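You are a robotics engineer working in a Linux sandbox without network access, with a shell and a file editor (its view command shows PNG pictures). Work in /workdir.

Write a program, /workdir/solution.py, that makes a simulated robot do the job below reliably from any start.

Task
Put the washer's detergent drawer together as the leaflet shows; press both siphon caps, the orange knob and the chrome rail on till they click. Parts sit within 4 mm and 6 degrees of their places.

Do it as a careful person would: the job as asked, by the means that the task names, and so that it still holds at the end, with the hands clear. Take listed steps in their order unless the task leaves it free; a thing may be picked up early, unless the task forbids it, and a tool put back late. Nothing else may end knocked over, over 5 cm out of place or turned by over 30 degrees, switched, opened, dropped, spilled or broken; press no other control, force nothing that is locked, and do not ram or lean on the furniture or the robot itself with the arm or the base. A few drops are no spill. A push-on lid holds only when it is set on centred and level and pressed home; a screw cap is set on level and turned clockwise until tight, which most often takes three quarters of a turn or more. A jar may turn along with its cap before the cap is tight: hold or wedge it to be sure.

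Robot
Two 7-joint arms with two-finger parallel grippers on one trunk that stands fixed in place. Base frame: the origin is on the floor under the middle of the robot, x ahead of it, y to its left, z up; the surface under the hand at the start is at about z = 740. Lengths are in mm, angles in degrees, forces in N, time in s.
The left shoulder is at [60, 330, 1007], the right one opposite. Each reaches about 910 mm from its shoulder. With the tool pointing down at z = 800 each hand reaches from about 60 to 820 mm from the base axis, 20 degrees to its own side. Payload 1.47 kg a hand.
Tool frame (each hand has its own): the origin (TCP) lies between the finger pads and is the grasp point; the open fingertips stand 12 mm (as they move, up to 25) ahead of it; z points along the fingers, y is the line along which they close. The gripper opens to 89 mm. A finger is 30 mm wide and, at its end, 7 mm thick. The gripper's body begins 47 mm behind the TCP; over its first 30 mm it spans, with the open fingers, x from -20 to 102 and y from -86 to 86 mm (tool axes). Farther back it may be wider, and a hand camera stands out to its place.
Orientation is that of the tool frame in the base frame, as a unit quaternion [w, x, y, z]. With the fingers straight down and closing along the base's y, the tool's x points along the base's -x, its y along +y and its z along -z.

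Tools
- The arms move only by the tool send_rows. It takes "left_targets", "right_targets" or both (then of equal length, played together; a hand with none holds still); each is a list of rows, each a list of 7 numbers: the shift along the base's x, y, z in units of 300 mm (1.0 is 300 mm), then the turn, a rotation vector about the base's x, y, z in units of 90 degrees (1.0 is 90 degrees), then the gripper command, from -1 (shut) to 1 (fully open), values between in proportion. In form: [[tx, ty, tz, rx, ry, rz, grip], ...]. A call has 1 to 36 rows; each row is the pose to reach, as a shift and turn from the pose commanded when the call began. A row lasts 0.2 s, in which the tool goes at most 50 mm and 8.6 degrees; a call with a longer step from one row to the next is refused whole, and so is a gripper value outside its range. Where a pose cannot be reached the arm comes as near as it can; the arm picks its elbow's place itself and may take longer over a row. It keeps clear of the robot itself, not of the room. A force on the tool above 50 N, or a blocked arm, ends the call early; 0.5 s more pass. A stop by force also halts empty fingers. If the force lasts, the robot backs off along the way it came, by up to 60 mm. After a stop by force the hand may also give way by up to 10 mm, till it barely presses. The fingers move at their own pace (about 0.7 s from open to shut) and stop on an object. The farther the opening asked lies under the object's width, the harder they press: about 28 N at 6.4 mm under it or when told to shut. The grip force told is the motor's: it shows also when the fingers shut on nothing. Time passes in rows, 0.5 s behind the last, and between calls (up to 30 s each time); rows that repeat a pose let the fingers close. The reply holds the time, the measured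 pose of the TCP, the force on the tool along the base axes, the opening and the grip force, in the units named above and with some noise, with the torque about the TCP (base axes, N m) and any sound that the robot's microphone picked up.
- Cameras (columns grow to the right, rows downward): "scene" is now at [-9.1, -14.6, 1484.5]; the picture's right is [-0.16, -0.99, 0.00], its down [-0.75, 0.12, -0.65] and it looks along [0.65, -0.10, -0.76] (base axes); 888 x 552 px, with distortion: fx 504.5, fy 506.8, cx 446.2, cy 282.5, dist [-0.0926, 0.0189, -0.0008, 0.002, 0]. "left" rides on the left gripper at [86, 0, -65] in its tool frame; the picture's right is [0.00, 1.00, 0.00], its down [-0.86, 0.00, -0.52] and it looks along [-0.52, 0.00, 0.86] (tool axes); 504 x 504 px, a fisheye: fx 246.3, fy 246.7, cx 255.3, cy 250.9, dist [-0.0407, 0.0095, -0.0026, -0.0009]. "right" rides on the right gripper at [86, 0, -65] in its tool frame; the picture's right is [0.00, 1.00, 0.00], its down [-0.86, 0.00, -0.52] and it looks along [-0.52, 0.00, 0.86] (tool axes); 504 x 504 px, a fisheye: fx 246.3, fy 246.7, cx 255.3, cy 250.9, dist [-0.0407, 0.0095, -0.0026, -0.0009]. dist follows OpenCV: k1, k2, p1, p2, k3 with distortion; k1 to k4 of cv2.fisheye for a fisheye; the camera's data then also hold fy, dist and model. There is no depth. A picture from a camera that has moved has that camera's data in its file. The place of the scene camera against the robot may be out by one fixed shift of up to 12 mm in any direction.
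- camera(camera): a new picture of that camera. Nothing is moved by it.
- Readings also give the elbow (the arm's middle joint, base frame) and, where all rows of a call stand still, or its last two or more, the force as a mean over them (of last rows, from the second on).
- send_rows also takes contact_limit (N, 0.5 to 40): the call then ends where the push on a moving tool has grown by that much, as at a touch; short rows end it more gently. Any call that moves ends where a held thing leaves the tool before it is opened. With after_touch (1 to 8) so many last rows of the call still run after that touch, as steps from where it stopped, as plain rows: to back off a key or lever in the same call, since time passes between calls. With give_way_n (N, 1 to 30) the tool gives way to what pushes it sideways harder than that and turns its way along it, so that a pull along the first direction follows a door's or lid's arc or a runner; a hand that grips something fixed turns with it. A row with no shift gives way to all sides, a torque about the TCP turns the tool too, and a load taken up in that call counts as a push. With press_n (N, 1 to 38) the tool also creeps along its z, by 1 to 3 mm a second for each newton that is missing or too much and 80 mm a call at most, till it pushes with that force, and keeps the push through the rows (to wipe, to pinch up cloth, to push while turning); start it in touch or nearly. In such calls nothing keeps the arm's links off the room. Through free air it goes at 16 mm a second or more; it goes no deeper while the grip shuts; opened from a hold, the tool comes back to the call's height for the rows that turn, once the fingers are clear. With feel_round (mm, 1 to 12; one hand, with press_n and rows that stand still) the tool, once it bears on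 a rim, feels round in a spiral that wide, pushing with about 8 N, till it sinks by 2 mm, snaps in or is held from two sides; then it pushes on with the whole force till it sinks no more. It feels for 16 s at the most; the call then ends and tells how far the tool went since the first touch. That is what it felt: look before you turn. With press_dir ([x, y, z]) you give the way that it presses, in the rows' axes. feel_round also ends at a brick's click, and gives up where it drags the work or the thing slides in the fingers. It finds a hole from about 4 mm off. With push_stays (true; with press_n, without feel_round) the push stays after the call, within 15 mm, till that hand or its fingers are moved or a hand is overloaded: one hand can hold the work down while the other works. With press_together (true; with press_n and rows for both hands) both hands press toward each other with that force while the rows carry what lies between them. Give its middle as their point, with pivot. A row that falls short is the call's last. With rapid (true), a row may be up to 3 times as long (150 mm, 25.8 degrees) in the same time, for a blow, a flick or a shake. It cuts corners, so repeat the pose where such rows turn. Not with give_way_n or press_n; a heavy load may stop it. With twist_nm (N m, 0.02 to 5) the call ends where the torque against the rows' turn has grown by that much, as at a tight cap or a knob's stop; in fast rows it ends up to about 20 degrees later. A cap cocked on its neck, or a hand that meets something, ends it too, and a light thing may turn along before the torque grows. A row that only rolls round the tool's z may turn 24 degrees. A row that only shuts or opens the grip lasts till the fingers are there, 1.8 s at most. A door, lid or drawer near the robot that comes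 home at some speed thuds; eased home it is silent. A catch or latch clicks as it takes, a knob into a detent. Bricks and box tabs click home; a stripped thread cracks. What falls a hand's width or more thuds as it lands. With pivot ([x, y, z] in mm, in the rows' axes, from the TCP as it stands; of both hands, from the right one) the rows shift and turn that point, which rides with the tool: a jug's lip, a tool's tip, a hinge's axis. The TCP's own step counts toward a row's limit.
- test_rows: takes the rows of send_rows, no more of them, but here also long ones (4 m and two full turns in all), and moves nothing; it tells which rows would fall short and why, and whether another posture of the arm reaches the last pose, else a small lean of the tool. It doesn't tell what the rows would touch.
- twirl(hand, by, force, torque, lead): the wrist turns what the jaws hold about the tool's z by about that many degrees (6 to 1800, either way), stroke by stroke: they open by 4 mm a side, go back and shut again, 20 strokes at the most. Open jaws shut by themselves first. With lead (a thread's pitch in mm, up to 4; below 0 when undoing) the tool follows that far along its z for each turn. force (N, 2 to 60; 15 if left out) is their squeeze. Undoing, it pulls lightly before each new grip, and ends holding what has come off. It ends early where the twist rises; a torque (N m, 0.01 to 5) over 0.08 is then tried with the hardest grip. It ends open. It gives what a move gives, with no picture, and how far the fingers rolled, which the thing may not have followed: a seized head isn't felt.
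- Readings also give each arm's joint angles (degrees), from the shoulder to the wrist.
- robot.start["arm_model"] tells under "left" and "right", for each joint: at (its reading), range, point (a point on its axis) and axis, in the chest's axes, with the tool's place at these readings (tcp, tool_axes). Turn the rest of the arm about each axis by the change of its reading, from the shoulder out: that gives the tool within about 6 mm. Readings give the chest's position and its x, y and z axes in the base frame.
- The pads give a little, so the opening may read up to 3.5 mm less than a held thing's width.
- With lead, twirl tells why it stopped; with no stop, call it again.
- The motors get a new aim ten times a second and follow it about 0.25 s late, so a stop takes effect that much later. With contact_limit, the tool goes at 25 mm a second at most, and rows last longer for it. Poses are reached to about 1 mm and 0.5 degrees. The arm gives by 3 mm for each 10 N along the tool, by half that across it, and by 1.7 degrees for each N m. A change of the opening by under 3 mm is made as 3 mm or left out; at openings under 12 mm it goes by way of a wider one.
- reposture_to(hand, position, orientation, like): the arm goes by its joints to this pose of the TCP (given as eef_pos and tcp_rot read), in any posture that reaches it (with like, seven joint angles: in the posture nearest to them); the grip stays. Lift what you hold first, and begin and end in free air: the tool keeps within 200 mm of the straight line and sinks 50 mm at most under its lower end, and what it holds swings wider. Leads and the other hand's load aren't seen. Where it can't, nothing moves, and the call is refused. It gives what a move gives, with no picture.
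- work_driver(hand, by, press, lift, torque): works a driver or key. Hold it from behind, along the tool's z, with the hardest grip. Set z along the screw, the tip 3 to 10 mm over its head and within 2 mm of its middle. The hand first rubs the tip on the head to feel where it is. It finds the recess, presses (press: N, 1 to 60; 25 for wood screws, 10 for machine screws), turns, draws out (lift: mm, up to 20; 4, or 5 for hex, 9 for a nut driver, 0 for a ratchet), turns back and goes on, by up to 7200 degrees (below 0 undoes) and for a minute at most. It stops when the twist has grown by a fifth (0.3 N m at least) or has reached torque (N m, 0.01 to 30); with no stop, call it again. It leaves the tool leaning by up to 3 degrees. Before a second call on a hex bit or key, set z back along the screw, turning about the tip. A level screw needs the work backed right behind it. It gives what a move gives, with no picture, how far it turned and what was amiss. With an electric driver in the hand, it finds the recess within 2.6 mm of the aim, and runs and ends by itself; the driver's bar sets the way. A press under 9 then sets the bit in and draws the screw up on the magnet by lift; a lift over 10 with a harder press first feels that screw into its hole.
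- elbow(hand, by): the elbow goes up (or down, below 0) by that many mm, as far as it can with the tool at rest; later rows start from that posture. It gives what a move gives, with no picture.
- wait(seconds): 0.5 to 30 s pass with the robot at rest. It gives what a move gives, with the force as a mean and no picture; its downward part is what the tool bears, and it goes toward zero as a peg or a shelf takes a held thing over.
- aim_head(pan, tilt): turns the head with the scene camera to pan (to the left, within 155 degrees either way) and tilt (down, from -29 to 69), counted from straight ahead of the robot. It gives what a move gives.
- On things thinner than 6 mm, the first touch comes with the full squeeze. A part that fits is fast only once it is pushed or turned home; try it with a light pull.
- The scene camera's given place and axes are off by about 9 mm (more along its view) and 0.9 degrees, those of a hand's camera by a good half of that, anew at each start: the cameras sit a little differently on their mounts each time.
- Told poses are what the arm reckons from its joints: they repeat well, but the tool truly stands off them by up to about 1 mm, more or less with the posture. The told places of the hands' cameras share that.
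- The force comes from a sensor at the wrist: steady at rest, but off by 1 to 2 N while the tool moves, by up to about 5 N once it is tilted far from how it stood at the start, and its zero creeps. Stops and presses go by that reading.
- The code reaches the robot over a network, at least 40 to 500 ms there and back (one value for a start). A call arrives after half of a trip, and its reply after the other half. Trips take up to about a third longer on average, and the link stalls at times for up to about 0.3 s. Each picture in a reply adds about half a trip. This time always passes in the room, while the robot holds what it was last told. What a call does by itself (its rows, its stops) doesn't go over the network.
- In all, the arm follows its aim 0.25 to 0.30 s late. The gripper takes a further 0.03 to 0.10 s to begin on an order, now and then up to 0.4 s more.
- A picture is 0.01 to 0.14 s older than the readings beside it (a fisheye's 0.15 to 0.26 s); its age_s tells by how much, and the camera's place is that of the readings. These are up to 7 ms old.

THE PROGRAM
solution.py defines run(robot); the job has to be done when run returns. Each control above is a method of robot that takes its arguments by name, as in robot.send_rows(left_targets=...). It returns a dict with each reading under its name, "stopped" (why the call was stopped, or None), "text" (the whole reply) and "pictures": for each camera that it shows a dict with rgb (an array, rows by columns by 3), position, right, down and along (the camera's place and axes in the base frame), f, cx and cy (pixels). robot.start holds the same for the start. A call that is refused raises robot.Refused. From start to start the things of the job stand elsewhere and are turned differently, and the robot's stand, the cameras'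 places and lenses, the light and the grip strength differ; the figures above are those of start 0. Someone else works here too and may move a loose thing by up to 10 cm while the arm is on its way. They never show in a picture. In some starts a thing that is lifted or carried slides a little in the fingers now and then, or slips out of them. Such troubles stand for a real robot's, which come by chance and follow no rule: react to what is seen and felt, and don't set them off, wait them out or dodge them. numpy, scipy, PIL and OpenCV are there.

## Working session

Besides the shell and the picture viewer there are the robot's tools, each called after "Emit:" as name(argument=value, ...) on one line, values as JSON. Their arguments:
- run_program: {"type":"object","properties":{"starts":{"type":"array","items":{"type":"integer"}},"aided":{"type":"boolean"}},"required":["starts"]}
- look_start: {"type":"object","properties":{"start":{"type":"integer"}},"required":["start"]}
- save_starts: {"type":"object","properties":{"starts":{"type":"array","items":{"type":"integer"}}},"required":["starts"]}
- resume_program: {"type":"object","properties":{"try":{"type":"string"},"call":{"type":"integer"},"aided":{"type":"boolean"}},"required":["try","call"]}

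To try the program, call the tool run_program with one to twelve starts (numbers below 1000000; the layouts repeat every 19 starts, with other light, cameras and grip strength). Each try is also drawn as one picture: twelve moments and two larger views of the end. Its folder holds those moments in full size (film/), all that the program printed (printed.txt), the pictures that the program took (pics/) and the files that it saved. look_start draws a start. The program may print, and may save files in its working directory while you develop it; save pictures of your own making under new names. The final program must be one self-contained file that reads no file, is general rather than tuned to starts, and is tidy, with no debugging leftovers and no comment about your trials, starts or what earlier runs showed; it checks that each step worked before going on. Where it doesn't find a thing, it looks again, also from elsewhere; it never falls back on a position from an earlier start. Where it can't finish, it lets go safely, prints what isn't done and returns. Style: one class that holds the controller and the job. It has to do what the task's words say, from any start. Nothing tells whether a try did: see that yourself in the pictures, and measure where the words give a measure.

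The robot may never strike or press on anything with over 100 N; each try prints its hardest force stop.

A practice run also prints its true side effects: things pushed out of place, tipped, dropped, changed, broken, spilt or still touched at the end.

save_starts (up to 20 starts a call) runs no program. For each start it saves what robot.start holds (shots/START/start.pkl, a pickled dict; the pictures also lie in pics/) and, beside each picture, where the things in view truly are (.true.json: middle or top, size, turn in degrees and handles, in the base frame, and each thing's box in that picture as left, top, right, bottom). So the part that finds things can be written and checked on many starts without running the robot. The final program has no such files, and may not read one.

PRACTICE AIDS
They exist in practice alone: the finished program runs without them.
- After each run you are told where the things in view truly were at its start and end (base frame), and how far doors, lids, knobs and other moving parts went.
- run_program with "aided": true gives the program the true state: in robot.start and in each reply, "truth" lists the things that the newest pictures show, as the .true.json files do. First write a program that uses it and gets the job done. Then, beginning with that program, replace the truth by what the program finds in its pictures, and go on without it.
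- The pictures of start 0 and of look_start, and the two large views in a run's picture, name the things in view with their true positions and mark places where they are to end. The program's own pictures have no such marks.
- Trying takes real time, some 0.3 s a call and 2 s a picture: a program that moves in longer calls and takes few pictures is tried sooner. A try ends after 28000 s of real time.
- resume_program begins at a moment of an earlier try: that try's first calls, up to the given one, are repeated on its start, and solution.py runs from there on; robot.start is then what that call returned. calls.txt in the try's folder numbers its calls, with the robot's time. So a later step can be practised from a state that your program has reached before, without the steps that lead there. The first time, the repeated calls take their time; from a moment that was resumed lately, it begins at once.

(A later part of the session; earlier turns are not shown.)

View /tmp/m1.png

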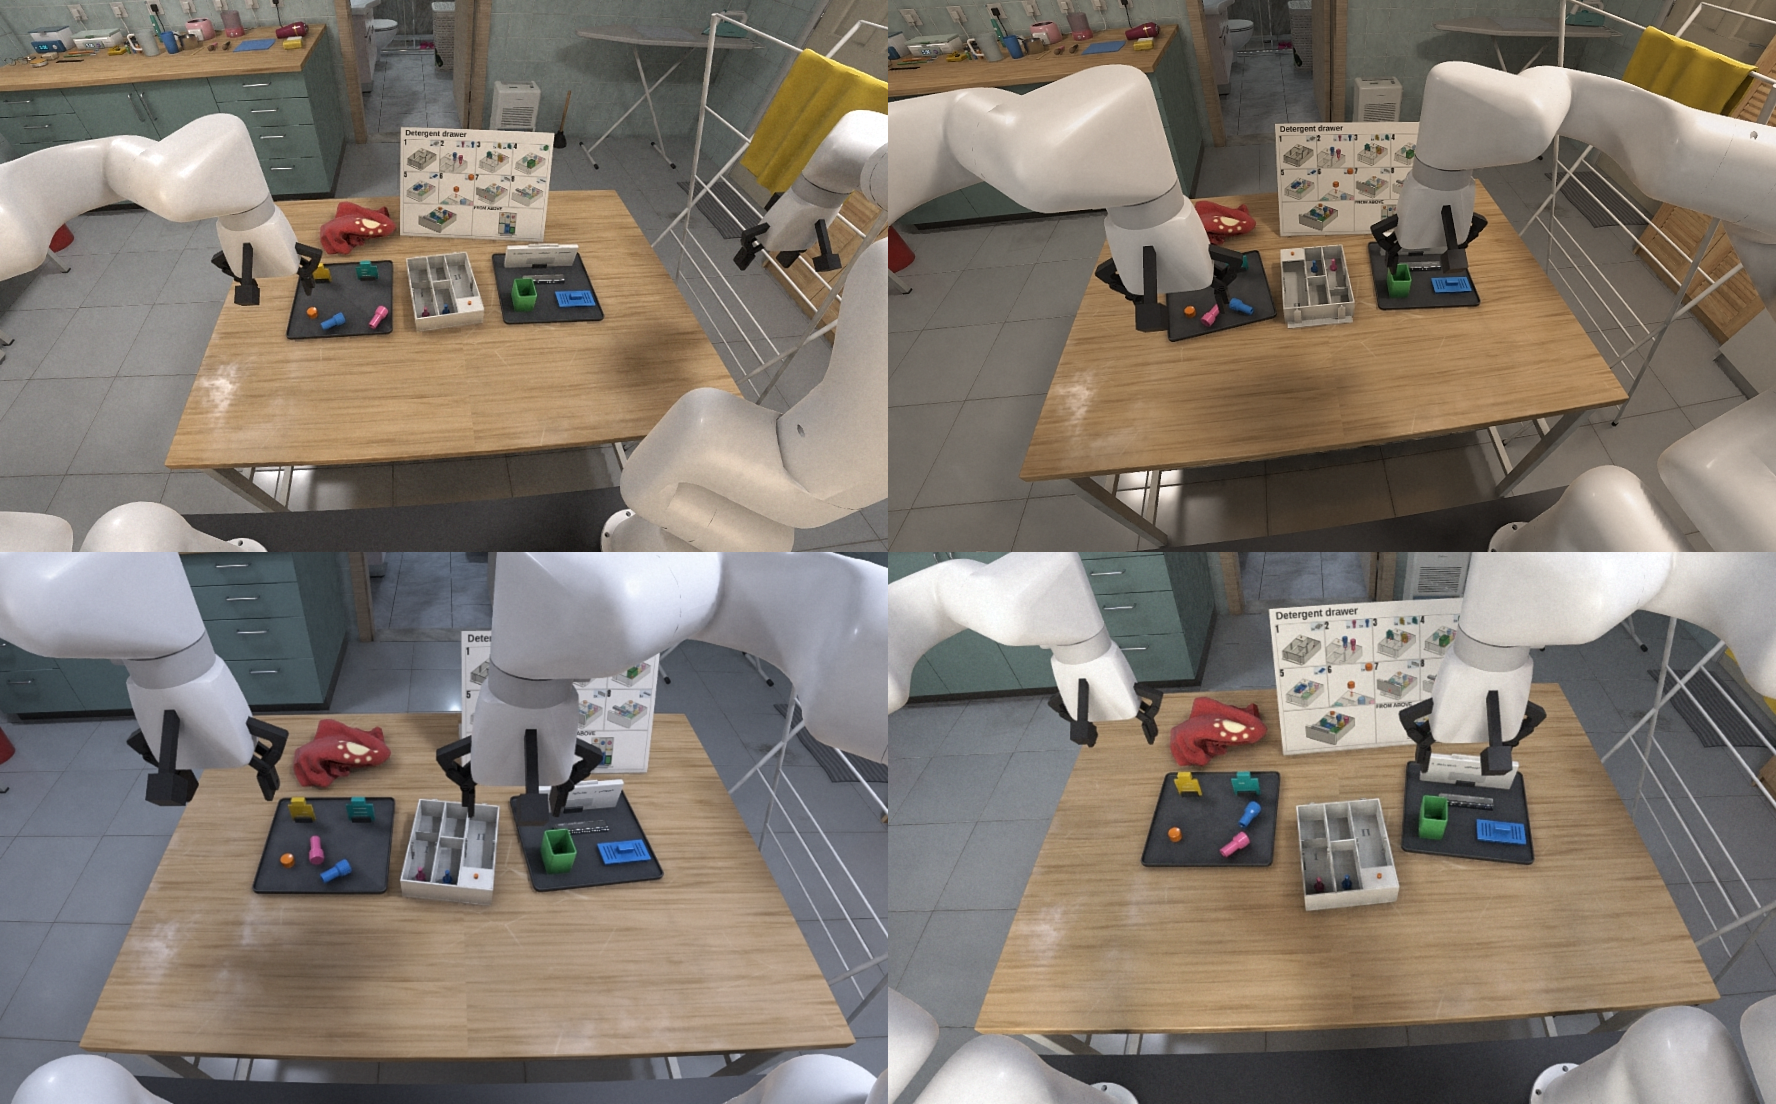

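```bash
mkdir -p /workdir/dev; cd /workdir; cat > dev/geo.py <<'E'
import numpy as np, cv2, json, pickle
from scipy.spatial.transform import Rotation as Rot
class Cam:
    def __init__(s,p):
        s.p=np.array(p['position'],float); s.R=np.array([p['right'],p['down'],p['along']],float)
        s.K=np.array([[p['f'],0,p['cx']],[0,p.get('fy',p['f']),p['cy']],[0,0,1.]]); s.d=np.array(p['dist'],float); s.fish=p['model']=='fisheye'
        s.rgb=p.get('rgb')
    def proj(s,P):
        P=np.asarray(P,float); Q=(P.reshape(-1,3)-s.p)@s.R.T
        if s.fish:
            r=np.hypot(Q[:,0],Q[:,1])+1e-12; t=np.arctan2(r,Q[:,2]); k=s.d
            td=t*(1+k[0]*t**2+k[1]*t**4+k[2]*t**6+k[3]*t**8); xy=Q[:,:2]*(td/r)[:,None]
        else:
            x,y=Q[:,0]/Q[:,2],Q[:,1]/Q[:,2]; r2=x*x+y*y; k=s.d; f=1+k[0]*r2+k[1]*r2**2+k[4]*r2**3
            xy=np.c_[x*f+2*k[2]*x*y+k[3]*(r2+2*x*x),y*f+k[2]*(r2+2*y*y)+2*k[3]*x*y]
        return (xy*[s.K[0,0],s.K[1,1]]+s.K[:2,2]).reshape(P.shape[:-1]+(2,))
    def ray(s,uv):
        uv=np.asarray(uv,float).reshape(-1,1,2)
        if s.fish:
            xy=(uv[:,0]-s.K[:2,2])/[s.K[0,0],s.K[1,1]]; td=np.hypot(*xy.T)+1e-12; t=td.copy(); k=s.d
            for _ in range(12): t=td/(1+k[0]*t**2+k[1]*t**4+k[2]*t**6+k[3]*t**8)
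            v=np.c_[xy*(np.sin(t)/td)[:,None],np.cos(t)]
        else:
            xy=cv2.undistortPoints(uv,s.K,s.d)[:,0]; v=np.c_[xy,np.ones(len(xy))]
        v=v@s.R; return v/np.linalg.norm(v,axis=1)[:,None]
    def onz(s,uv,z):
        v=s.ray(uv); return s.p+v*((z-s.p[2])/v[:,2])[:,None]
def load(png):
    p=json.load(open(png[:-4]+'.json')); p['rgb']=cv2.imread(png)[...,::-1].copy(); return Cam(p)
E
cd dev; python3 -c "
from geo import *
c=load('../shots/4/pics/000_scene.png')
print(c.onz([[400,236],[545,240]],740))
for uv in ([401,128],[553,133]):
  v=c.ray(uv)[0]
  for z in (950,1000,1050): print(c.p+v*(z-c.p[2])/v[2])
"
```

```text
[[ 888.06938915   58.29060201  740.        ]
 [ 835.27404832 -371.54799819  740.        ]]
[1157.41389623   39.03716358  950.        ]
[1049.30851554   34.67497366 1000.        ]
[ 941.20313485   30.31278373 1050.        ]
[1088.98329416 -426.1177548   950.        ]
[ 987.23763485 -387.24993372 1000.        ]
[ 885.49197554 -348.38211264 1050.        ]
```

```bash
cd /workdir; cat > dev/base.py <<'E'
import numpy as np, cv2, pickle
from scipy.spatial.transform import Rotation as Rot
DOWN=np.array([[-1.,0,0],[0,1,0],[0,0,-1]])
def Rz(a): return Rot.from_euler('z',a,degrees=True).as_matrix()
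def Ry(a): return Rot.from_euler('y',a,degrees=True).as_matrix()
def Rx(a): return Rot.from_euler('x',a,degrees=True).as_matrix()
def tool(yaw=0,pitch=0,roll=0):
    "pitch>0: fingers lean forward (away)"
    return Rz(yaw)@Rx(roll)@Ry(-pitch)@DOWN
class B:
    def __init__(s,robot):
        s.r=robot; s.last=robot.start; s.g={h:robot.start[h+'_finger_gap'] for h in('left','right')}
        s.cmd={h:s.meas(h) for h in s.g}; s.n=0
    def meas(s,h):
        q=s.last[h+'_tcp_rot']; return np.array(s.last[h+'_eef_pos'],float),Rot.from_quat([q[1],q[2],q[3],q[0]]).as_matrix()
    def rows(s,h,p,R,gap,step=40,ang=8,hold=0):
        p0,R0=s.cmd[h]; d=np.asarray(p,float)-p0; rv=Rot.from_matrix(R@R0.T).as_rotvec(degrees=True)
        n=max(1,int(np.ceil(max(np.linalg.norm(d)/step,np.linalg.norm(rv)/ang))))
        g=float(np.clip(gap/89*2-1,-1,1))
        rows=[[*(d*k/n/300),*(rv*k/n/90),g] for k in range(1,n+1)]
        return [[float(v) for v in r] for r in rows+[rows[-1]]*hold]
    def move(s,h,p=None,R=None,gap=None,step=40,ang=8,hold=0,**kw):
        p=s.cmd[h][0] if p is None else np.asarray(p,float); R=s.cmd[h][1] if R is None else R
        gap=s.g[h] if gap is None else gap
        rows=s.rows(h,p,R,gap,step,ang,hold)
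        if len(rows)>36:
            p0,R0=s.cmd[h]; r=rows[29]
            s.move(h,p0+np.array(r[:3])*300,Rot.from_rotvec(np.array(r[3:6])*90,degrees=True).as_matrix()@R0,gap,step*1.01,ang*1.01,**kw)
            if s.last['stopped']: return s.last
            return s.move(h,p,R,gap,step,ang,hold,**kw)
        s.last=s.r.send_rows(**{h+'_targets':rows},**kw); s.g[h]=gap
        s.cmd[h]=(p,R)
        if s.last['stopped']:
            print('stopped',s.last['stopped']); s.cmd[h]=s.meas(h)
        return s.last
    def pic(s,c):
        return s.r.camera(camera=c)['pictures'][c]
    def look(s,h,cam,at,up=None,**kw):
        "camera at cam, looking to at"
        a=np.asarray(at,float)-cam; a/=np.linalg.norm(a)
        right=np.cross([0,0,1.],a) if up is None else np.asarray(up,float)
        right=right-a*(right@a); right/=np.linalg.norm(right); down=np.cross(a,right)
        C=np.array([[0,1,0],[-.8554,0,-.5179],[-.5179,0,.8554]])
        R=np.array([right,down,a]).T@C
        s.move(h,np.asarray(cam)-R@[86,0,-65],R,hold=2,**kw)
        print(np.round(s.meas(h)[0]-s.cmd[h][0],1), np.round(Rot.from_matrix(s.meas(h)[1]@R.T).as_rotvec(degrees=True),2))
        return s.pic(h)
E
cat > solution.py <<'E'
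import sys; sys.path.insert(0,'/workdir/dev')
from base import *
def run(robot):
    b=B(robot)
    r=b.move('right',[520,-250,1000],tool())
    print(r['text']); print(r.keys(), r['pictures'].keys())
    for y in (-40,-150,-270):
        for z in (990,900):
            x=890+(y+158)*0.12
            b.look('right',np.array([x-175,y+15,z+60]),[x,y,z])
    b.move('right',[520,-250,1000],tool())
E
```

```text
(no output)
```

Emit:
run_program(starts=[4], aided=true)

```text
start 4: the program ran to its end; ended at 18 s after 14 calls; force stops 0; side effects: none; picture: runs/002_start4/film.png
truly, at the start (base frame, mm): detergent drawer shell middle [650.0, -44.0, 769.0], turned 96.0 degrees; liquid gate middle [710.0, 147.0, 775.0], turned -89.0 degrees; drawer divider middle [708.0, 267.0, 775.0], turned -89.0 degrees; prewash insert middle [603.0, -241.0, 773.0], turned -91.0 degrees; softener cover middle [599.0, -376.0, 756.0], turned -1.0 degrees; drawer front panel middle [735.0, -314.0, 782.0], turned -91.0 degrees; blue siphon cap middle [564.0, 220.0, 757.0], turned 29.0 degrees; pink siphon cap middle [571.0, 115.0, 756.0], turned 69.0 degrees; release knob middle [598.0, 276.0, 752.0], turned -89.0 degrees; chrome grip rail middle [671.0, -313.0, 751.0], turned -91.0 degrees; hand towel middle [616.0, -759.0, 1173.0], its own corners [[495.0, -762.0, 1045.0], [734.0, -769.0, 1047.0], [732.0, -746.0, 1055.0], [498.0, -751.0, 1056.0]], 6% lying open; drawer insert tray middle [649.0, 206.0, 749.0], turned -89.0 degrees
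truly, at the end (base frame, mm): detergent drawer shell middle [650.0, -44.0, 769.0], turned 96.0 degrees; liquid gate middle [710.0, 147.0, 775.0], turned -89.0 degrees; drawer divider middle [708.0, 267.0, 775.0], turned -89.0 degrees; prewash insert middle [603.0, -241.0, 773.0], turned -91.0 degrees; softener cover middle [599.0, -376.0, 756.0], turned -1.0 degrees; drawer front panel middle [735.0, -314.0, 782.0], turned -91.0 degrees; blue siphon cap middle [564.0, 220.0, 757.0], turned 29.0 degrees; pink siphon cap middle [571.0, 115.0, 756.0], turned 69.0 degrees; release knob middle [598.0, 276.0, 752.0], turned -89.0 degrees; chrome grip rail middle [671.0, -313.0, 751.0], turned -91.0 degrees; drawer front tray middle [656.0, -312.0, 749.0], turned -91.0 degrees; drawer insert tray middle [649.0, 206.0, 749.0], turned -89.0 degrees
time: 3.6
left_eef_pos: [446.6, 242.9, 1012.8]
left_tcp_rot: [0.0, 0.0, 1.0, 0.0]
left_force: [0.1, 0.0, -0.4]
left_moment: [-0.01, 0.01, -0.01]
left_finger_gap: 88.9
left_gripper_force: 0.1
left_joint angles: [76.1, -28.7, -52.9, 124.5, -23.4, 75.0, -146.8]
left_elbow: [73.0, 449.9, 1279.0]
right_eef_pos: [519.8, -250.9, 1000.0]
right_tcp_rot: [0.0, 0.0, 1.0, 0.0]
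right_force: [-0.1, 0.2, 0.2]
right_moment: [-0.03, -0.01, 0.0]
right_finger_gap: 88.9
right_gripper_force: 0.0
right_joint angles: [-79.1, -17.8, 80.9, 112.8, 18.7, 71.1, 175.1]
right_elbow: [95.1, -240.0, 1288.0]
right joints allow a turn about the tool's z of: [30.0, -360.0]
chest position: [0.1, 0.2, 1007.0]
chest axes: [[1.0, 0.0, 0.0], [0.0, 1.0, 0.0], [0.0, 0.0, 1.0]]
head pan, tilt: [-4.7, 47.1]
dict_keys(['stopped', 'text', 'time', 'left_eef_pos', 'left_tcp_rot', 'left_force', 'left_moment', 'left_finger_gap', 'left_gripper_force', 'left_joint angles', 'left_elbow', 'right_eef_pos', 'right_tcp_rot', 'right_force', 'right_moment', 'right_finger_gap', 'right_gripper_force', 'right_joint angles', 'right_elbow', "right joints allow a turn about the tool's z of", 'chest position', 'chest axes', 'head pan, tilt', 'truth', 'pictures']) dict_keys([])
[-87.1 -59.7 -15.1] [ 0.41 10.86  1.33]
[-87.6 -58.9 -15.4] [ 0.31 10.98  1.29]
[-86.7 -59.1 -15.3] [ 0.42 10.97  1.33]
[-87.  -59.3 -15.5] [ 0.42 10.97  1.33]
[-87.2 -59.  -15.4] [ 0.42 10.97  1.33]
[-87.1 -58.9 -15.3] [ 0.31 10.98  1.29]
```

```bash
cd /workdir; ls runs runs/002_start4 runs/002_start4/pics; cat runs/002_start4/calls.txt | cut -c1-400
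```

```text
runs:
002_start4

runs/002_start4:
calls.txt
film
film.png
pics
printed.txt
solution.py

runs/002_start4/pics:
000_left.json
000_left.png
000_right.json
000_right.png
000_scene.json
000_scene.png
004_right.json
004_right.png
006_right.json
006_right.png
008_right.json
008_right.png
011_right.json
011_right.png
013_right.json
013_right.png
015_right.json
015_right.png
1 3.6 s send_rows
2 6.8 s send_rows
3 6.9 s camera
4 8.5 s send_rows
5 8.6 s camera
6 10.4 s send_rows
7 10.4 s camera
8 12.0 s send_rows
9 12.1 s camera
10 13.9 s send_rows
11 14.0 s camera
12 15.6 s send_rows
13 15.6 s camera
14 18.0 s send_rows
```

View /workdir/runs/002_start4/film.png

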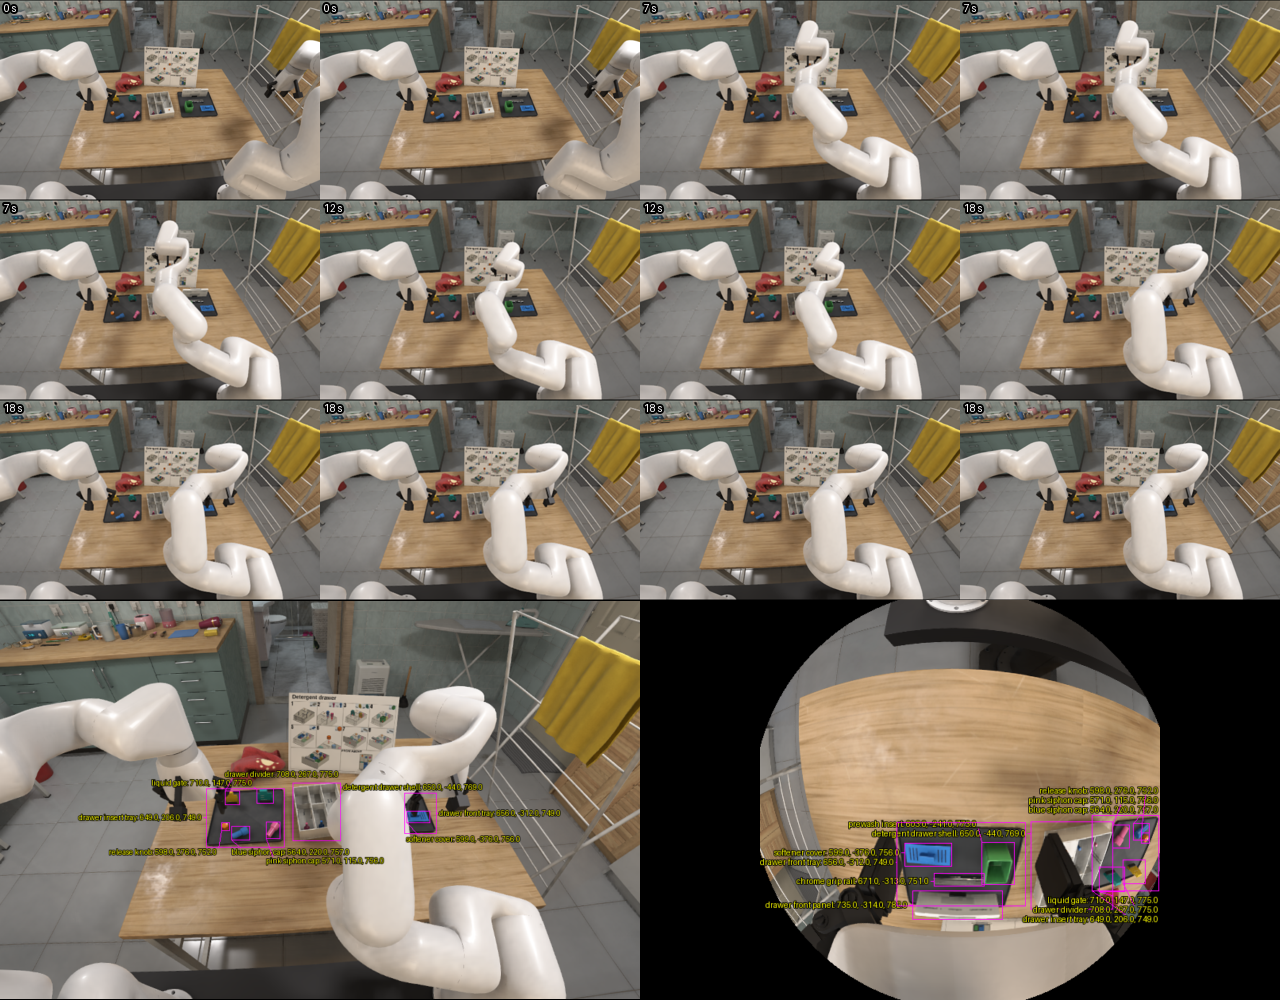

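```bash
cd /workdir; cat > dev/mont.py <<'E'
import sys,cv2,numpy as np
# mont.py out cols scale [rot] files
out,cols,sc=sys.argv[1],int(sys.argv[2]),float(sys.argv[3]); fs=sys.argv[4:]
rot=False; crop=None
while fs[0] in('rot',) or fs[0].startswith('crop='):
    if fs[0]=='rot': rot=True
    else: crop=[int(v) for v in fs[0][5:].split(',')]
    fs=fs[1:]
ims=[]
for f in fs:
    i=cv2.imread(f)
    if crop: i=i[crop[1]:crop[3],crop[0]:crop[2]]
    if rot: i=i[::-1,::-1]
    i=cv2.resize(i,None,fx=sc,fy=sc,interpolation=cv2.INTER_CUBIC if sc>1 else cv2.INTER_AREA)
    cv2.putText(i,f.split('/')[-1][:-4],(4,14),0,.45,(0,255,255),1); ims.append(i)
h=max(i.shape[0] for i in ims); w=max(i.shape[1] for i in ims)
ims=[cv2.copyMakeBorder(i,0,h-i.shape[0],0,w-i.shape[1],0) for i in ims]
while len(ims)%cols: ims.append(ims[0]*0)
cv2.imwrite(out,np.vstack([np.hstack(ims[k:k+cols]) for k in range(0,len(ims),cols)]))
E
python3 dev/mont.py /tmp/a.png 3 1 rot runs/002_start4/pics/0{04,06,08,11,13,15}_right.png
```

```text
(no output)
```

View /tmp/a.png

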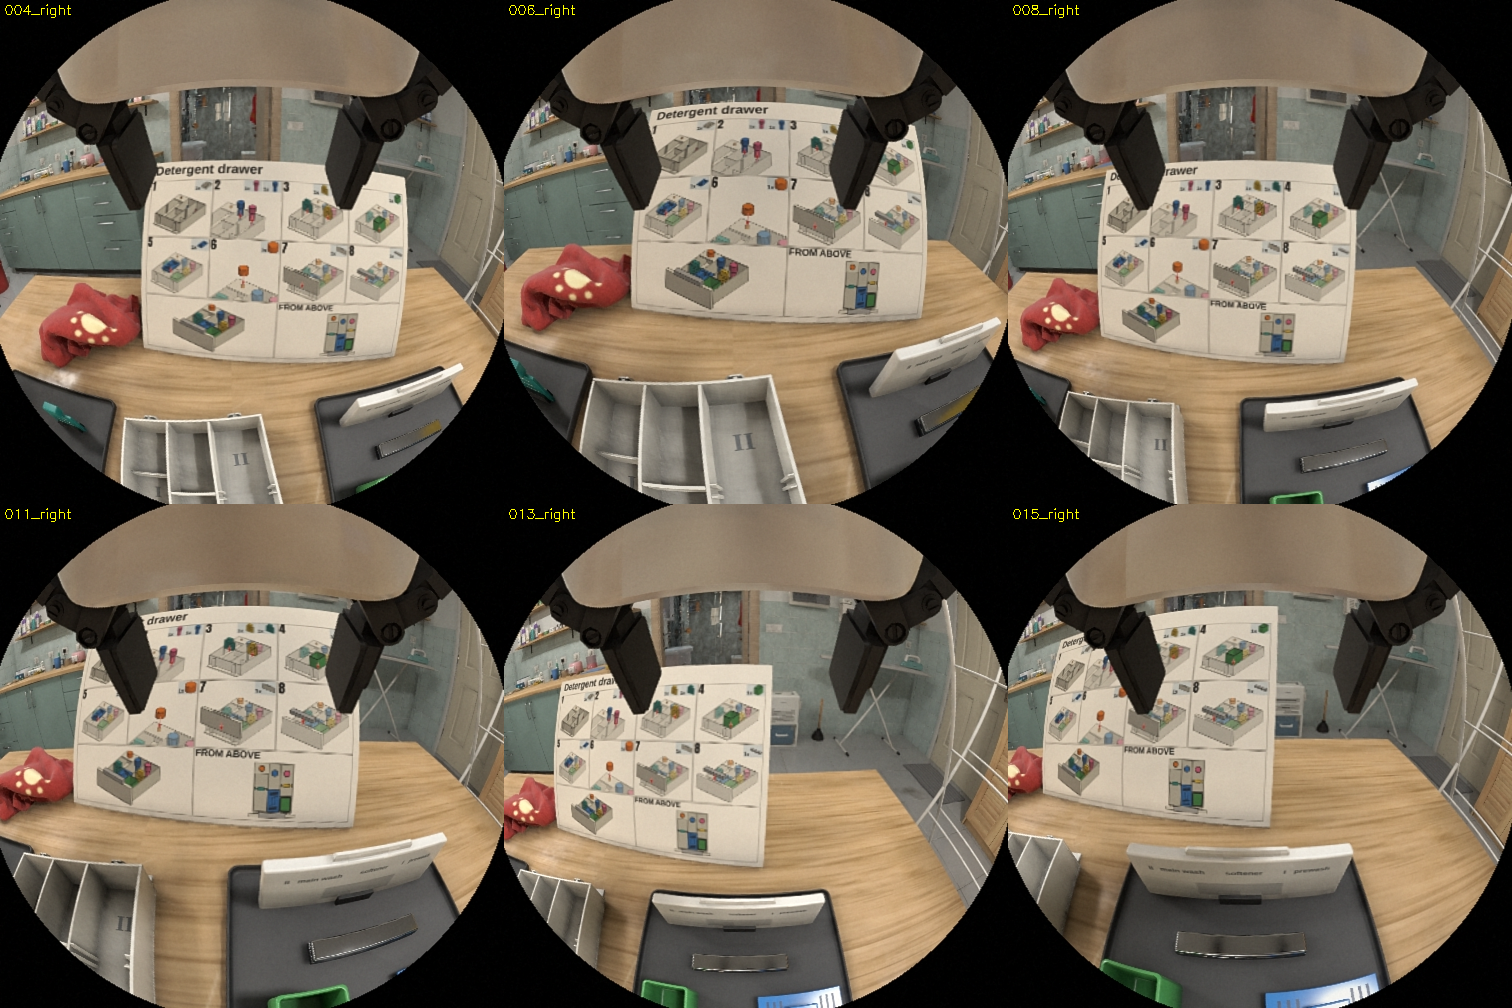

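```bash
cd /workdir; python3 dev/mont.py /tmp/a.png 4 0.8 crop=150,20,750,400 shots/{8,9,10,11,12,13,14,15,16,17,18}/pics/000_scene.png
cat > dev/kin.py <<'E'
import numpy as np,pickle
from scipy.spatial.transform import Rotation as Rot
class Arm:
    def __init__(s,m,chest):
        s.at=np.array(m['at']); s.rng=np.array(m['range']); s.pt=np.array(m['point'])+chest; s.ax=np.array(m['axis']); s.ax/=np.linalg.norm(s.ax,axis=1)[:,None]
        s.tcp=np.array(m['tcp'])+chest; s.R0=np.array(m['tool_axes']).T
    def fk(s,q):
        R=np.eye(3); t=np.zeros(3); pts=[]; axs=[]
        for i in range(7):
            pts.append(R@s.pt[i]+t); axs.append(R@s.ax[i])
            Ri=Rot.from_rotvec(s.ax[i]*np.radians(q[i]-s.at[i])).as_matrix()
            t=t+R@(s.pt[i]-Ri@s.pt[i]); R=R@Ri
        return R@s.tcp+t,R@s.R0,np.array(pts),np.array(axs)
    def ik(s,p,R,q=None,n=60):
        q=s.at.copy() if q is None else np.array(q,float)
        for _ in range(n):
            t,Rc,pts,axs=s.fk(q); e=np.r_[p-t,300*Rot.from_matrix(R@Rc.T).as_rotvec()]
            if np.linalg.norm(e)<.05: break
            J=np.r_[np.cross(axs,t-pts).T,300*axs.T]
            dq=np.degrees(J.T@np.linalg.solve(J@J.T+100*np.eye(6),e)); dq*=min(1,15/abs(dq).max())
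            q=np.clip(q+dq,s.rng[:,0]+1,s.rng[:,1]-1)
        return q,np.linalg.norm(e)
E
cd dev; python3 -c "
from kin import *; from base import *
d=pickle.load(open('../shots/0/start.pkl','rb'))
for h in ('left','right'):
  a=Arm(d['arm_model'][h],np.array(d['chest position']))
  print(h,[np.round(x,2) for x in a.fk(np.zeros(7))])
"
```

```text
left [array([ -41.01,  329.94, 1889.37]), array([[-1.,  0.,  0.],
       [-0., -1., -0.],
       [ 0., -0.,  1.]]), array([[  60.  ,  329.9 , 1007.1 ],
       [  60.  ,  329.9 , 1007.1 ],
       [  59.99,  329.94, 1300.15],
       [ 112.47,  329.91, 1300.08],
       [  34.99,  329.93, 1642.59],
       [  34.99,  329.93, 1642.59],
       [ -40.97,  329.91, 1739.57]]), array([[ 0.,  0., -1.],
       [ 0.,  1.,  0.],
       [-0.,  0., -1.],
       [ 0.,  1.,  0.],
       [ 0.,  0., -1.],
       [ 0.,  1.,  0.],
       [-0.,  0., -1.]])]
right [array([ -41.12, -330.02, 1889.43]), array([[-1.,  0.,  0.],
       [-0., -1.,  0.],
       [ 0.,  0.,  1.]]), array([[  60.  , -330.1 , 1007.1 ],
       [  60.  , -330.1 , 1007.1 ],
       [  60.02, -330.08, 1300.04],
       [ 112.49, -330.09, 1300.06],
       [  34.94, -330.07, 1642.56],
       [  34.94, -330.07, 1642.56],
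       [ -41.1 , -330.02, 1739.63]]), array([[ 0.,  0.,  1.],
       [-0.,  1.,  0.],
       [ 0.,  0.,  1.],
       [-0.,  1., -0.],
       [ 0.,  0.,  1.],
       [-0.,  1., -0.],
       [ 0.,  0.,  1.]])]
```

View /tmp/a.png

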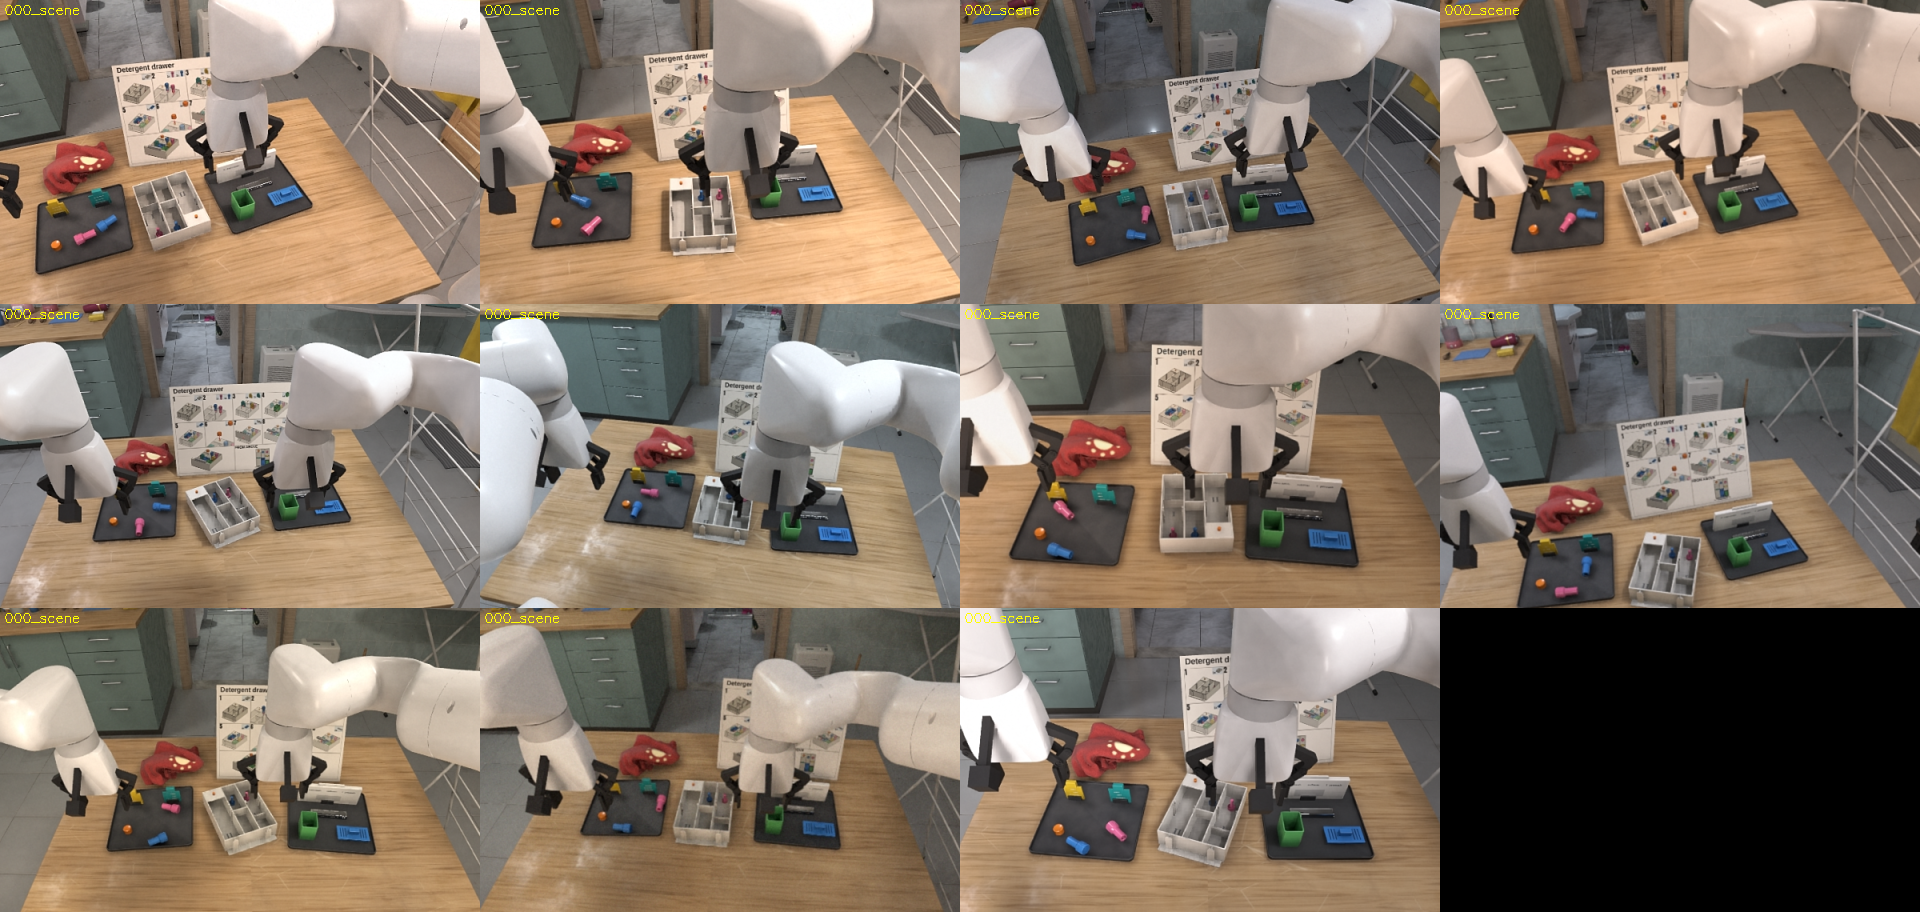

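```bash
cd /workdir/dev; cat >> geo.py <<'E'
def tri(obs):
    A=np.zeros((3,3)); b=np.zeros(3)
    for c,uv in obs:
        v=c.ray(uv)[0]; M=np.eye(3)-np.outer(v,v); A+=M; b+=M@c.p
    P=np.linalg.solve(A,b); return P,[np.round(c.proj(P)-uv,1) for c,uv in obs]
E
python3 -c "
from geo import *
L=lambda n:load(f'../runs/002_start4/pics/{n:03d}_right.png')
r=lambda x,y:np.array([503-x%504,503-y%504])
print(tri([(L(4),r(142,347)),(L(13),r(555,829)),(L(6),r(632,308))]))
print(tri([(L(4),r(394,358)),(L(13),r(764,866)),(L(15),r(1271,826))]))
print(tri([(L(4),r(405,176)),(L(13),r(771,665)),(L(15),r(1277,606))]))
"

```

```text
(array([876.62979899,  65.1505322 , 747.22538622]), [array([-1. , -1.4]), array([-0.3,  0.9]), array([1.5, 0.4])])
(array([ 827.41504432, -350.06205506,  740.6550868 ]), [array([-0.4,  2.2]), array([ 0.3, -1.2]), array([ 0.3, -1.6])])
(array([ 972.5481711 , -367.45629833, 1002.17428449]), [array([ 0.3, -0.9]), array([-0.5,  0.4]), array([0.2, 0.7])])
```

```bash
cd /workdir; python3 - <<'E'
s=open('dev/base.py').read()
s=s.replace("""        if s.last['stopped']:
            print('stopped',s.last['stopped']); s.cmd[h]=s.meas(h)
""","""        if s.last['stopped']:
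            print('stopped',s.last['stopped']); s.cmd[h]=s.meas(h)
        elif np.linalg.norm(s.meas(h)[0]-p)>8:
            print('short',s.last['text'].split('head pan')[1], s.last['text'].split('time:')[0]); s.cmd[h]=s.meas(h)
""")
s=s.replace("""    def pic(s,c):""","""    def repost(s,h,p,R,like=None):
        q=Rot.from_matrix(R).as_quat(); kw={} if like is None else {'like':[float(v) for v in like]}
        s.last=s.r.reposture_to(hand=h,position=[float(v) for v in p],orientation=[float(q[3]),*map(float,q[:3])],**kw); s.cmd[h]=(np.array(p,float),R)
        return s.last
    def pic(s,c):""")
open('dev/base.py','w').write(s)
E
cat > solution.py <<'E'
import sys; sys.path.insert(0,'/workdir/dev')
from base import *
def run(robot):
    b=B(robot)
    o=np.array([877,65,742.]);u=np.array([-.118,-.993,0]);v=np.array([.484,-.058,.873]);n=np.array([-.867,.103,.487])
    for h,us in (('left',(55,160)),('right',(265,370))):
        y=150 if h=='left' else -280
        b.move(h,[520,y,1000],tool())
        b.move(h,[700,y,1000],tool(0,80))
        s=1 if h=='left' else -1
        for k in (1,2,3):
            r=b.move(h,R=tool(0,80)@Rz(60*k*s)); print(r[h+'_joint angles'])
        for uu in us:
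          for vv in (230,135,50):
            at=o+u*uu+v*vv
            nn=n if vv>60 else np.array([-.8,.1,.6])
            if h=='left': nn=Rz(-25)@nn
            else: nn=Rz(15)@nn
            b.look(h,at+nn*(150 if vv>60 else 165),at,up=np.cross(-nn,[0,0,1]))
            print(b.last[h+'_joint angles'])
        b.move(h,[600,y*1.5,1050])
E
```

```text
(no output)
```

Emit:
run_program(starts=[4])

```text
start 4: the program ran to its end; ended at 38 s after 36 calls; force stops 0; side effects: none; picture: runs/003_start4/film.png
truly, at the start (base frame, mm): detergent drawer shell middle [650.0, -44.0, 769.0], turned 96.0 degrees; liquid gate middle [710.0, 147.0, 775.0], turned -89.0 degrees; drawer divider middle [708.0, 267.0, 775.0], turned -89.0 degrees; prewash insert middle [603.0, -241.0, 773.0], turned -91.0 degrees; softener cover middle [599.0, -376.0, 756.0], turned -1.0 degrees; drawer front panel middle [735.0, -314.0, 782.0], turned -91.0 degrees; blue siphon cap middle [564.0, 220.0, 757.0], turned 29.0 degrees; pink siphon cap middle [571.0, 115.0, 756.0], turned 69.0 degrees; release knob middle [598.0, 276.0, 752.0], turned -89.0 degrees; chrome grip rail middle [671.0, -313.0, 751.0], turned -91.0 degrees; hand towel middle [616.0, -759.0, 1173.0], its own corners [[495.0, -762.0, 1045.0], [734.0, -769.0, 1047.0], [732.0, -746.0, 1055.0], [498.0, -751.0, 1056.0]], 6% lying open; drawer insert tray middle [649.0, 206.0, 749.0], turned -89.0 degrees
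truly, at the end (base frame, mm): detergent drawer shell middle [650.0, -44.0, 769.0], turned 96.0 degrees; liquid gate middle [710.0, 147.0, 775.0], turned -89.0 degrees; drawer divider middle [708.0, 267.0, 775.0], turned -89.0 degrees; prewash insert middle [603.0, -241.0, 773.0], turned -91.0 degrees; drawer front panel middle [735.0, -314.0, 782.0], turned -91.0 degrees; blue siphon cap middle [564.0, 220.0, 757.0], turned 29.0 degrees; pink siphon cap middle [571.0, 115.0, 756.0], turned 69.0 degrees; release knob middle [598.0, 276.0, 752.0], turned -89.0 degrees; chrome grip rail middle [671.0, -313.0, 751.0], turned -91.0 degrees; drawer insert tray middle [649.0, 206.0, 749.0], turned -89.0 degrees; small red t-shirt middle [909.0, 199.0, 764.0], its own corners (two of the hem, then the upper outer ends) [[916.0, 170.0, 741.0], [928.0, 192.0, 741.0], [886.0, 249.0, 741.0], [989.0, 183.0, 747.0]], the middle of its top edge [848.0, 199.0, 750.0], 23% lying open; drawer front tray middle [656.0, -312.0, 749.0], turned -91.0 degrees; hand towel middle [616.0, -759.0, 1173.0], its own corners [[495.0, -762.0, 1045.0], [734.0, -769.0, 1047.0], [732.0, -746.0, 1055.0], [498.0, -751.0, 1056.0]], 6% lying open; detergent drawer leaflet middle [949.0, -156.0, 873.0], turned -97.0 degrees
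[79.7, 93.2, -101.9, 121.9, -29.1, -47.2, -123.6]
[71.4, 112.2, -118.5, 117.7, -35.3, -57.4, -156.8]
[67.3, 117.6, -125.3, 116.3, -36.2, -60.6, -174.9]
short , tilt: [-4.7, 47.1] 
[0. 0. 0.] [-29.86  21.08  31.5 ]
[65.2, 117.4, -124.9, 112.9, -32.5, -59.1, -175.8]
short , tilt: [-4.7, 47.1] 
[0. 0. 0.] [-29.78  20.96  31.26]
[65.1, 117.1, -124.9, 112.1, -32.7, -58.6, -175.6]
short , tilt: [-4.7, 47.1] 
[0. 0. 0.] [-31.25  13.91  33.52]
[64.8, 117.4, -125.0, 111.7, -32.1, -58.5, -176.1]
short , tilt: [-4.7, 47.1] 
[0. 0. 0.] [-28.13  20.4   30.23]
[64.0, 117.0, -125.4, 109.0, -31.9, -57.0, -176.5]
short , tilt: [-4.7, 47.1] 
[0. 0. 0.] [-27.57  20.31  29.78]
[63.6, 117.1, -125.7, 107.8, -31.6, -56.5, -176.5]
short , tilt: [-4.7, 47.1] 
[0. 0. 0.] [-29.64  13.41  32.38]
[63.7, 117.0, -125.6, 107.1, -31.9, -55.8, -176.1]
short , tilt: [-4.7, 47.1] 
[-95.9, -82.2, 89.3, 123.5, 161.8, 39.3, 36.2]
[-95.9, -83.8, 88.9, 123.6, 161.5, 39.7, -21.8]
[-96.0, -83.4, 89.0, 123.7, 161.7, 39.9, -82.4]
short , tilt: [-4.7, 47.1] 
[0. 0. 0.] [-0.61  7.86 -5.62]
[-106.6, -81.5, 95.1, 108.9, 173.7, 37.1, -94.5]
short , tilt: [-4.7, 47.1] 
[0. 0. 0.] [-0.61  7.86 -5.46]
[-106.6, -81.5, 95.1, 108.8, 173.7, 37.1, -94.5]
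short , tilt: [-4.7, 47.1] 
[0. 0. 0.] [ 0.11  0.38 -5.12]
[-106.6, -81.5, 95.1, 108.8, 173.7, 37.1, -94.5]
short , tilt: [-4.7, 47.1] 
[0. 0. 0.] [-0.67  7.36 -5.05]
[-108.7, -82.8, 95.4, 107.2, 175.2, 38.2, -94.9]
short , tilt: [-4.7, 47.1] 
[0. 0. 0.] [-0.67  7.36 -5.05]
[-108.7, -82.8, 95.4, 107.2, 175.1, 38.2, -94.9]
short , tilt: [-4.7, 47.1] 
[0. 0. 0.] [ 0.08 -0.11 -4.71]
[-108.7, -82.8, 95.4, 107.2, 175.1, 38.2, -94.9]
```

```bash
cd /workdir; cat > dev/kin2.py <<'E'
import numpy as np
LO=np.array([-175,-116,-175,-3,-175,-95,-175.]); HI=np.array([175,118,175,181,175,178,175.])
UP=np.array([52.5,0,293.]); FORE=np.array([-77.5,0,342.5]); HAND=np.array([-76,0,247.]); FLIP=np.diag([-1.,-1,1])
def rz(a):
    a=np.asarray(a,float);c,s=np.cos(a),np.sin(a);o=np.zeros_like(a)
    return np.stack([c,-s,o,s,c,o,o,o,o+1],-1).reshape(a.shape+(3,3))
def ry(a):
    a=np.asarray(a,float);c,s=np.cos(a),np.sin(a);o=np.zeros_like(a)
    return np.stack([c,o,s,o,o+1,o,-s,o,c],-1).reshape(a.shape+(3,3))
def shoulder(h): return np.array([60,330. if h=='left' else -330.,1007])
def sign(h): return np.array([-1,1,-1,1,-1,1,-1.]) if h=='left' else np.ones(7)
def fk(h,q):
    q=np.radians(np.asarray(q,float)*sign(h)); R=rz(q[...,0])@ry(q[...,1])@rz(q[...,2]); e=shoulder(h)+R@UP
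    R=R@ry(q[...,3]); w=e+R@FORE; R=R@rz(q[...,4])@ry(q[...,5]); p=w+R@HAND
    return p,R@rz(q[...,6])@FLIP,e,w
def ik(h,p,R,step=2):
    q7=np.radians(np.arange(-174,175,step)); R6=R@FLIP@rz(-q7); d=p-R6@HAND-shoulder(h)
    a,b=np.linalg.norm(UP),np.linalg.norm(FORE)
    with np.errstate(invalid='ignore'):
        q4=np.arccos(((d*d).sum(1)-a*a-b*b)/(2*a*b))+np.arctan2(UP[0],UP[2])-np.arctan2(FORE[0],FORE[2])
        d4=ry(-q4)@UP+FORE; d6=np.einsum('nji,nj->ni',R6,d); out=[]
        for s in (1,-1):
            q6=-np.arctan2(d6[:,0],d6[:,2])+s*np.arccos(d4[:,2]/np.hypot(d6[:,0],d6[:,2]))
            v=np.einsum('nij,nj->ni',ry(q6),d6); q5=np.arctan2(d4[:,1],d4[:,0])-np.arctan2(v[:,1],v[:,0])
            M=R6@ry(-q6)@rz(-q5)@ry(-q4)
            for t in (1,-1):
                out.append(np.stack([np.arctan2(t*M[:,1,2],t*M[:,0,2]),t*np.arccos(M[:,2,2]),np.arctan2(t*M[:,2,1],-t*M[:,2,0]),q4,q5,q6,q7],1))
    q=(np.degrees(np.vstack(out))*sign(h)+180)%360-180
    q=q[~np.isnan(q).any(1)]
    return q[((q>LO)&(q<HI)).all(1)]
def margin(q): return np.minimum(q-LO,HI-q).min(-1)
def best(h,p,R,near=None):
    q=ik(h,p,R)
    if not len(q): return None
    _,_,e,w=fk(h,q); side=1 if h=='left' else -1
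    c=-np.minimum(margin(q),45)+np.maximum(0,1150-e[:,2])*.2+np.maximum(0,250-side*e[:,1])*.2+np.maximum(0,40-q[:,3])
    c+=0.05*np.abs(q[:,[0,2,4]]).sum(1)
    if near is not None: c+=.05*np.abs(q-near).sum(1)
    return q[np.argmin(c)]
E
cd dev; python3 -c "
from kin2 import *; from base import *
np.set_printoptions(suppress=True,precision=1,linewidth=150)
d=pickle.load(open('../shots/0/start.pkl','rb'))
for h in ('left','right'):
  p,R,e,w=fk(h,d[h+'_joint angles']); print(p,d[h+'_eef_pos'],R.round(3),e)
  q=best(h,p,R); print(q,fk(h,q)[0],fk(h,q)[2])
  print(best(h,p,tool(180)))
o=np.array([877,65,742.]);u=np.array([-.118,-.993,0]);v=np.array([.484,-.058,.873]);n=np.array([-.867,.103,.487])
C=np.array([[0,1,0],[-.8554,0,-.5179],[-.5179,0,.8554]])
for h,us in (('left',(55,160)),('right',(55,160,265,370))):
  for uu in us:
    for vv in (230,135,50):
      at=o+u*uu+v*vv; nn=Rz(-25 if h=='left' else 15)@n
      a=-nn; right=np.cross(a,[0,0,1]); right/=np.linalg.norm(right); R=np.array([right,np.cross(a,right),a]).T@C
      p=at+nn*150-R@[86,0,-65]; print(h,p,R[:,2],best(h,p,R))
"

```

```text
[ 475.3  243.7 1000.3] [475.3, 243.7, 1000.4] [[-1. -0.  0.]
 [-0.  1. -0.]
 [-0. -0. -1.]] [ 106.3  456.9 1272.3]
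[ 104.6  -52.   -67.6  118.2  -46.8   88.4 -130. ] [ 475.3  243.7 1000.3] [ 162.   529.2 1203.3]
[ -0.2 -10.   11.2 122.    2.1  67.9  10. ]
[ 509.  -210.   991.6] [508.6, -209.7, 991.5] [[-1.  0.  0.]
 [ 0.  1. -0.]
 [-0. -0. -1.]] [ 152.6 -443.5 1266.1]
[ -65.    47.5  103.7  111.5  -46.1   85.  -130. ] [ 509.  -210.   991.6] [ 194.  -496.6 1214.1]
[-17.6  -2.1  32.1 114.9   1.2  66.9  14. ]
left [928.3  30.2 932.2] [ 0.8 -0.5  0. ] None
left [882.3  35.7 849.3] [ 0.8 -0.5  0. ] [  19.2   74.2   -4.2   49.5  158.1   38.8 -158. ]
left [841.2  40.6 775.1] [ 0.8 -0.5  0. ] [  18.3   73.8   -2.    63.3  162.    51.1 -166. ]
left [915.9 -74.1 932.2] [ 0.8 -0.5  0. ] None
left [869.9 -68.6 849.3] [ 0.8 -0.5  0. ] None
left [828.8 -63.6 775.1] [ 0.8 -0.5  0. ] [  5.3  96.9  61.8  39.  132.2  26.9 158. ]
right [919.5 -12.  932.2] [1.  0.1 0. ] None
right [873.5  -6.5 849.3] [1.  0.1 0. ] [  23.    75.3    3.2   47.5 -154.8   38.5  156. ]
right [832.4  -1.5 775.1] [1.  0.1 0. ] [  21.9   76.3    9.    59.5 -160.5   51.9  158. ]
right [ 907.1 -116.2  932.2] [1.  0.1 0. ] [  13.3   63.4    3.4   54.9 -167.5   31.3  166. ]
right [ 861.1 -110.7  849.3] [1.  0.1 0. ] [  13.5   61.8    5.3   72.8 -169.7   47.7  168. ]
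right [ 820.  -105.8  775.1] [1.  0.1 0. ] [  15.7   65.4    4.5   80.6 -169.3   59.2  170. ]
right [ 894.7 -220.5  932.2] [1.  0.1 0. ] [  7.4  75.7  -1.   58.   -1.4 -45.8   2. ]
right [ 848.8 -215.   849.3] [1.  0.1 0. ] [  8.4  80.1  -0.1  66.    0.2 -58.1   0. ]
right [ 807.6 -210.1  775.1] [1.  0.1 0. ] [  8.7  87.9   1.8  66.4   0.5 -66.3  -2. ]
right [ 882.3 -324.8  932.2] [1.  0.1 0. ] [ -6.3  72.    4.1  65.5 -17.5 -50.    8. ]
right [ 836.4 -319.2  849.3] [1.  0.1 0. ] [ -8.5  77.2   8.8  73.2 -17.  -61.3   0. ]
right [ 795.2 -314.3  775.1] [1.  0.1 0. ] [-48.3  82.2  55.   93.5 143.1  47.9 144. ]
```

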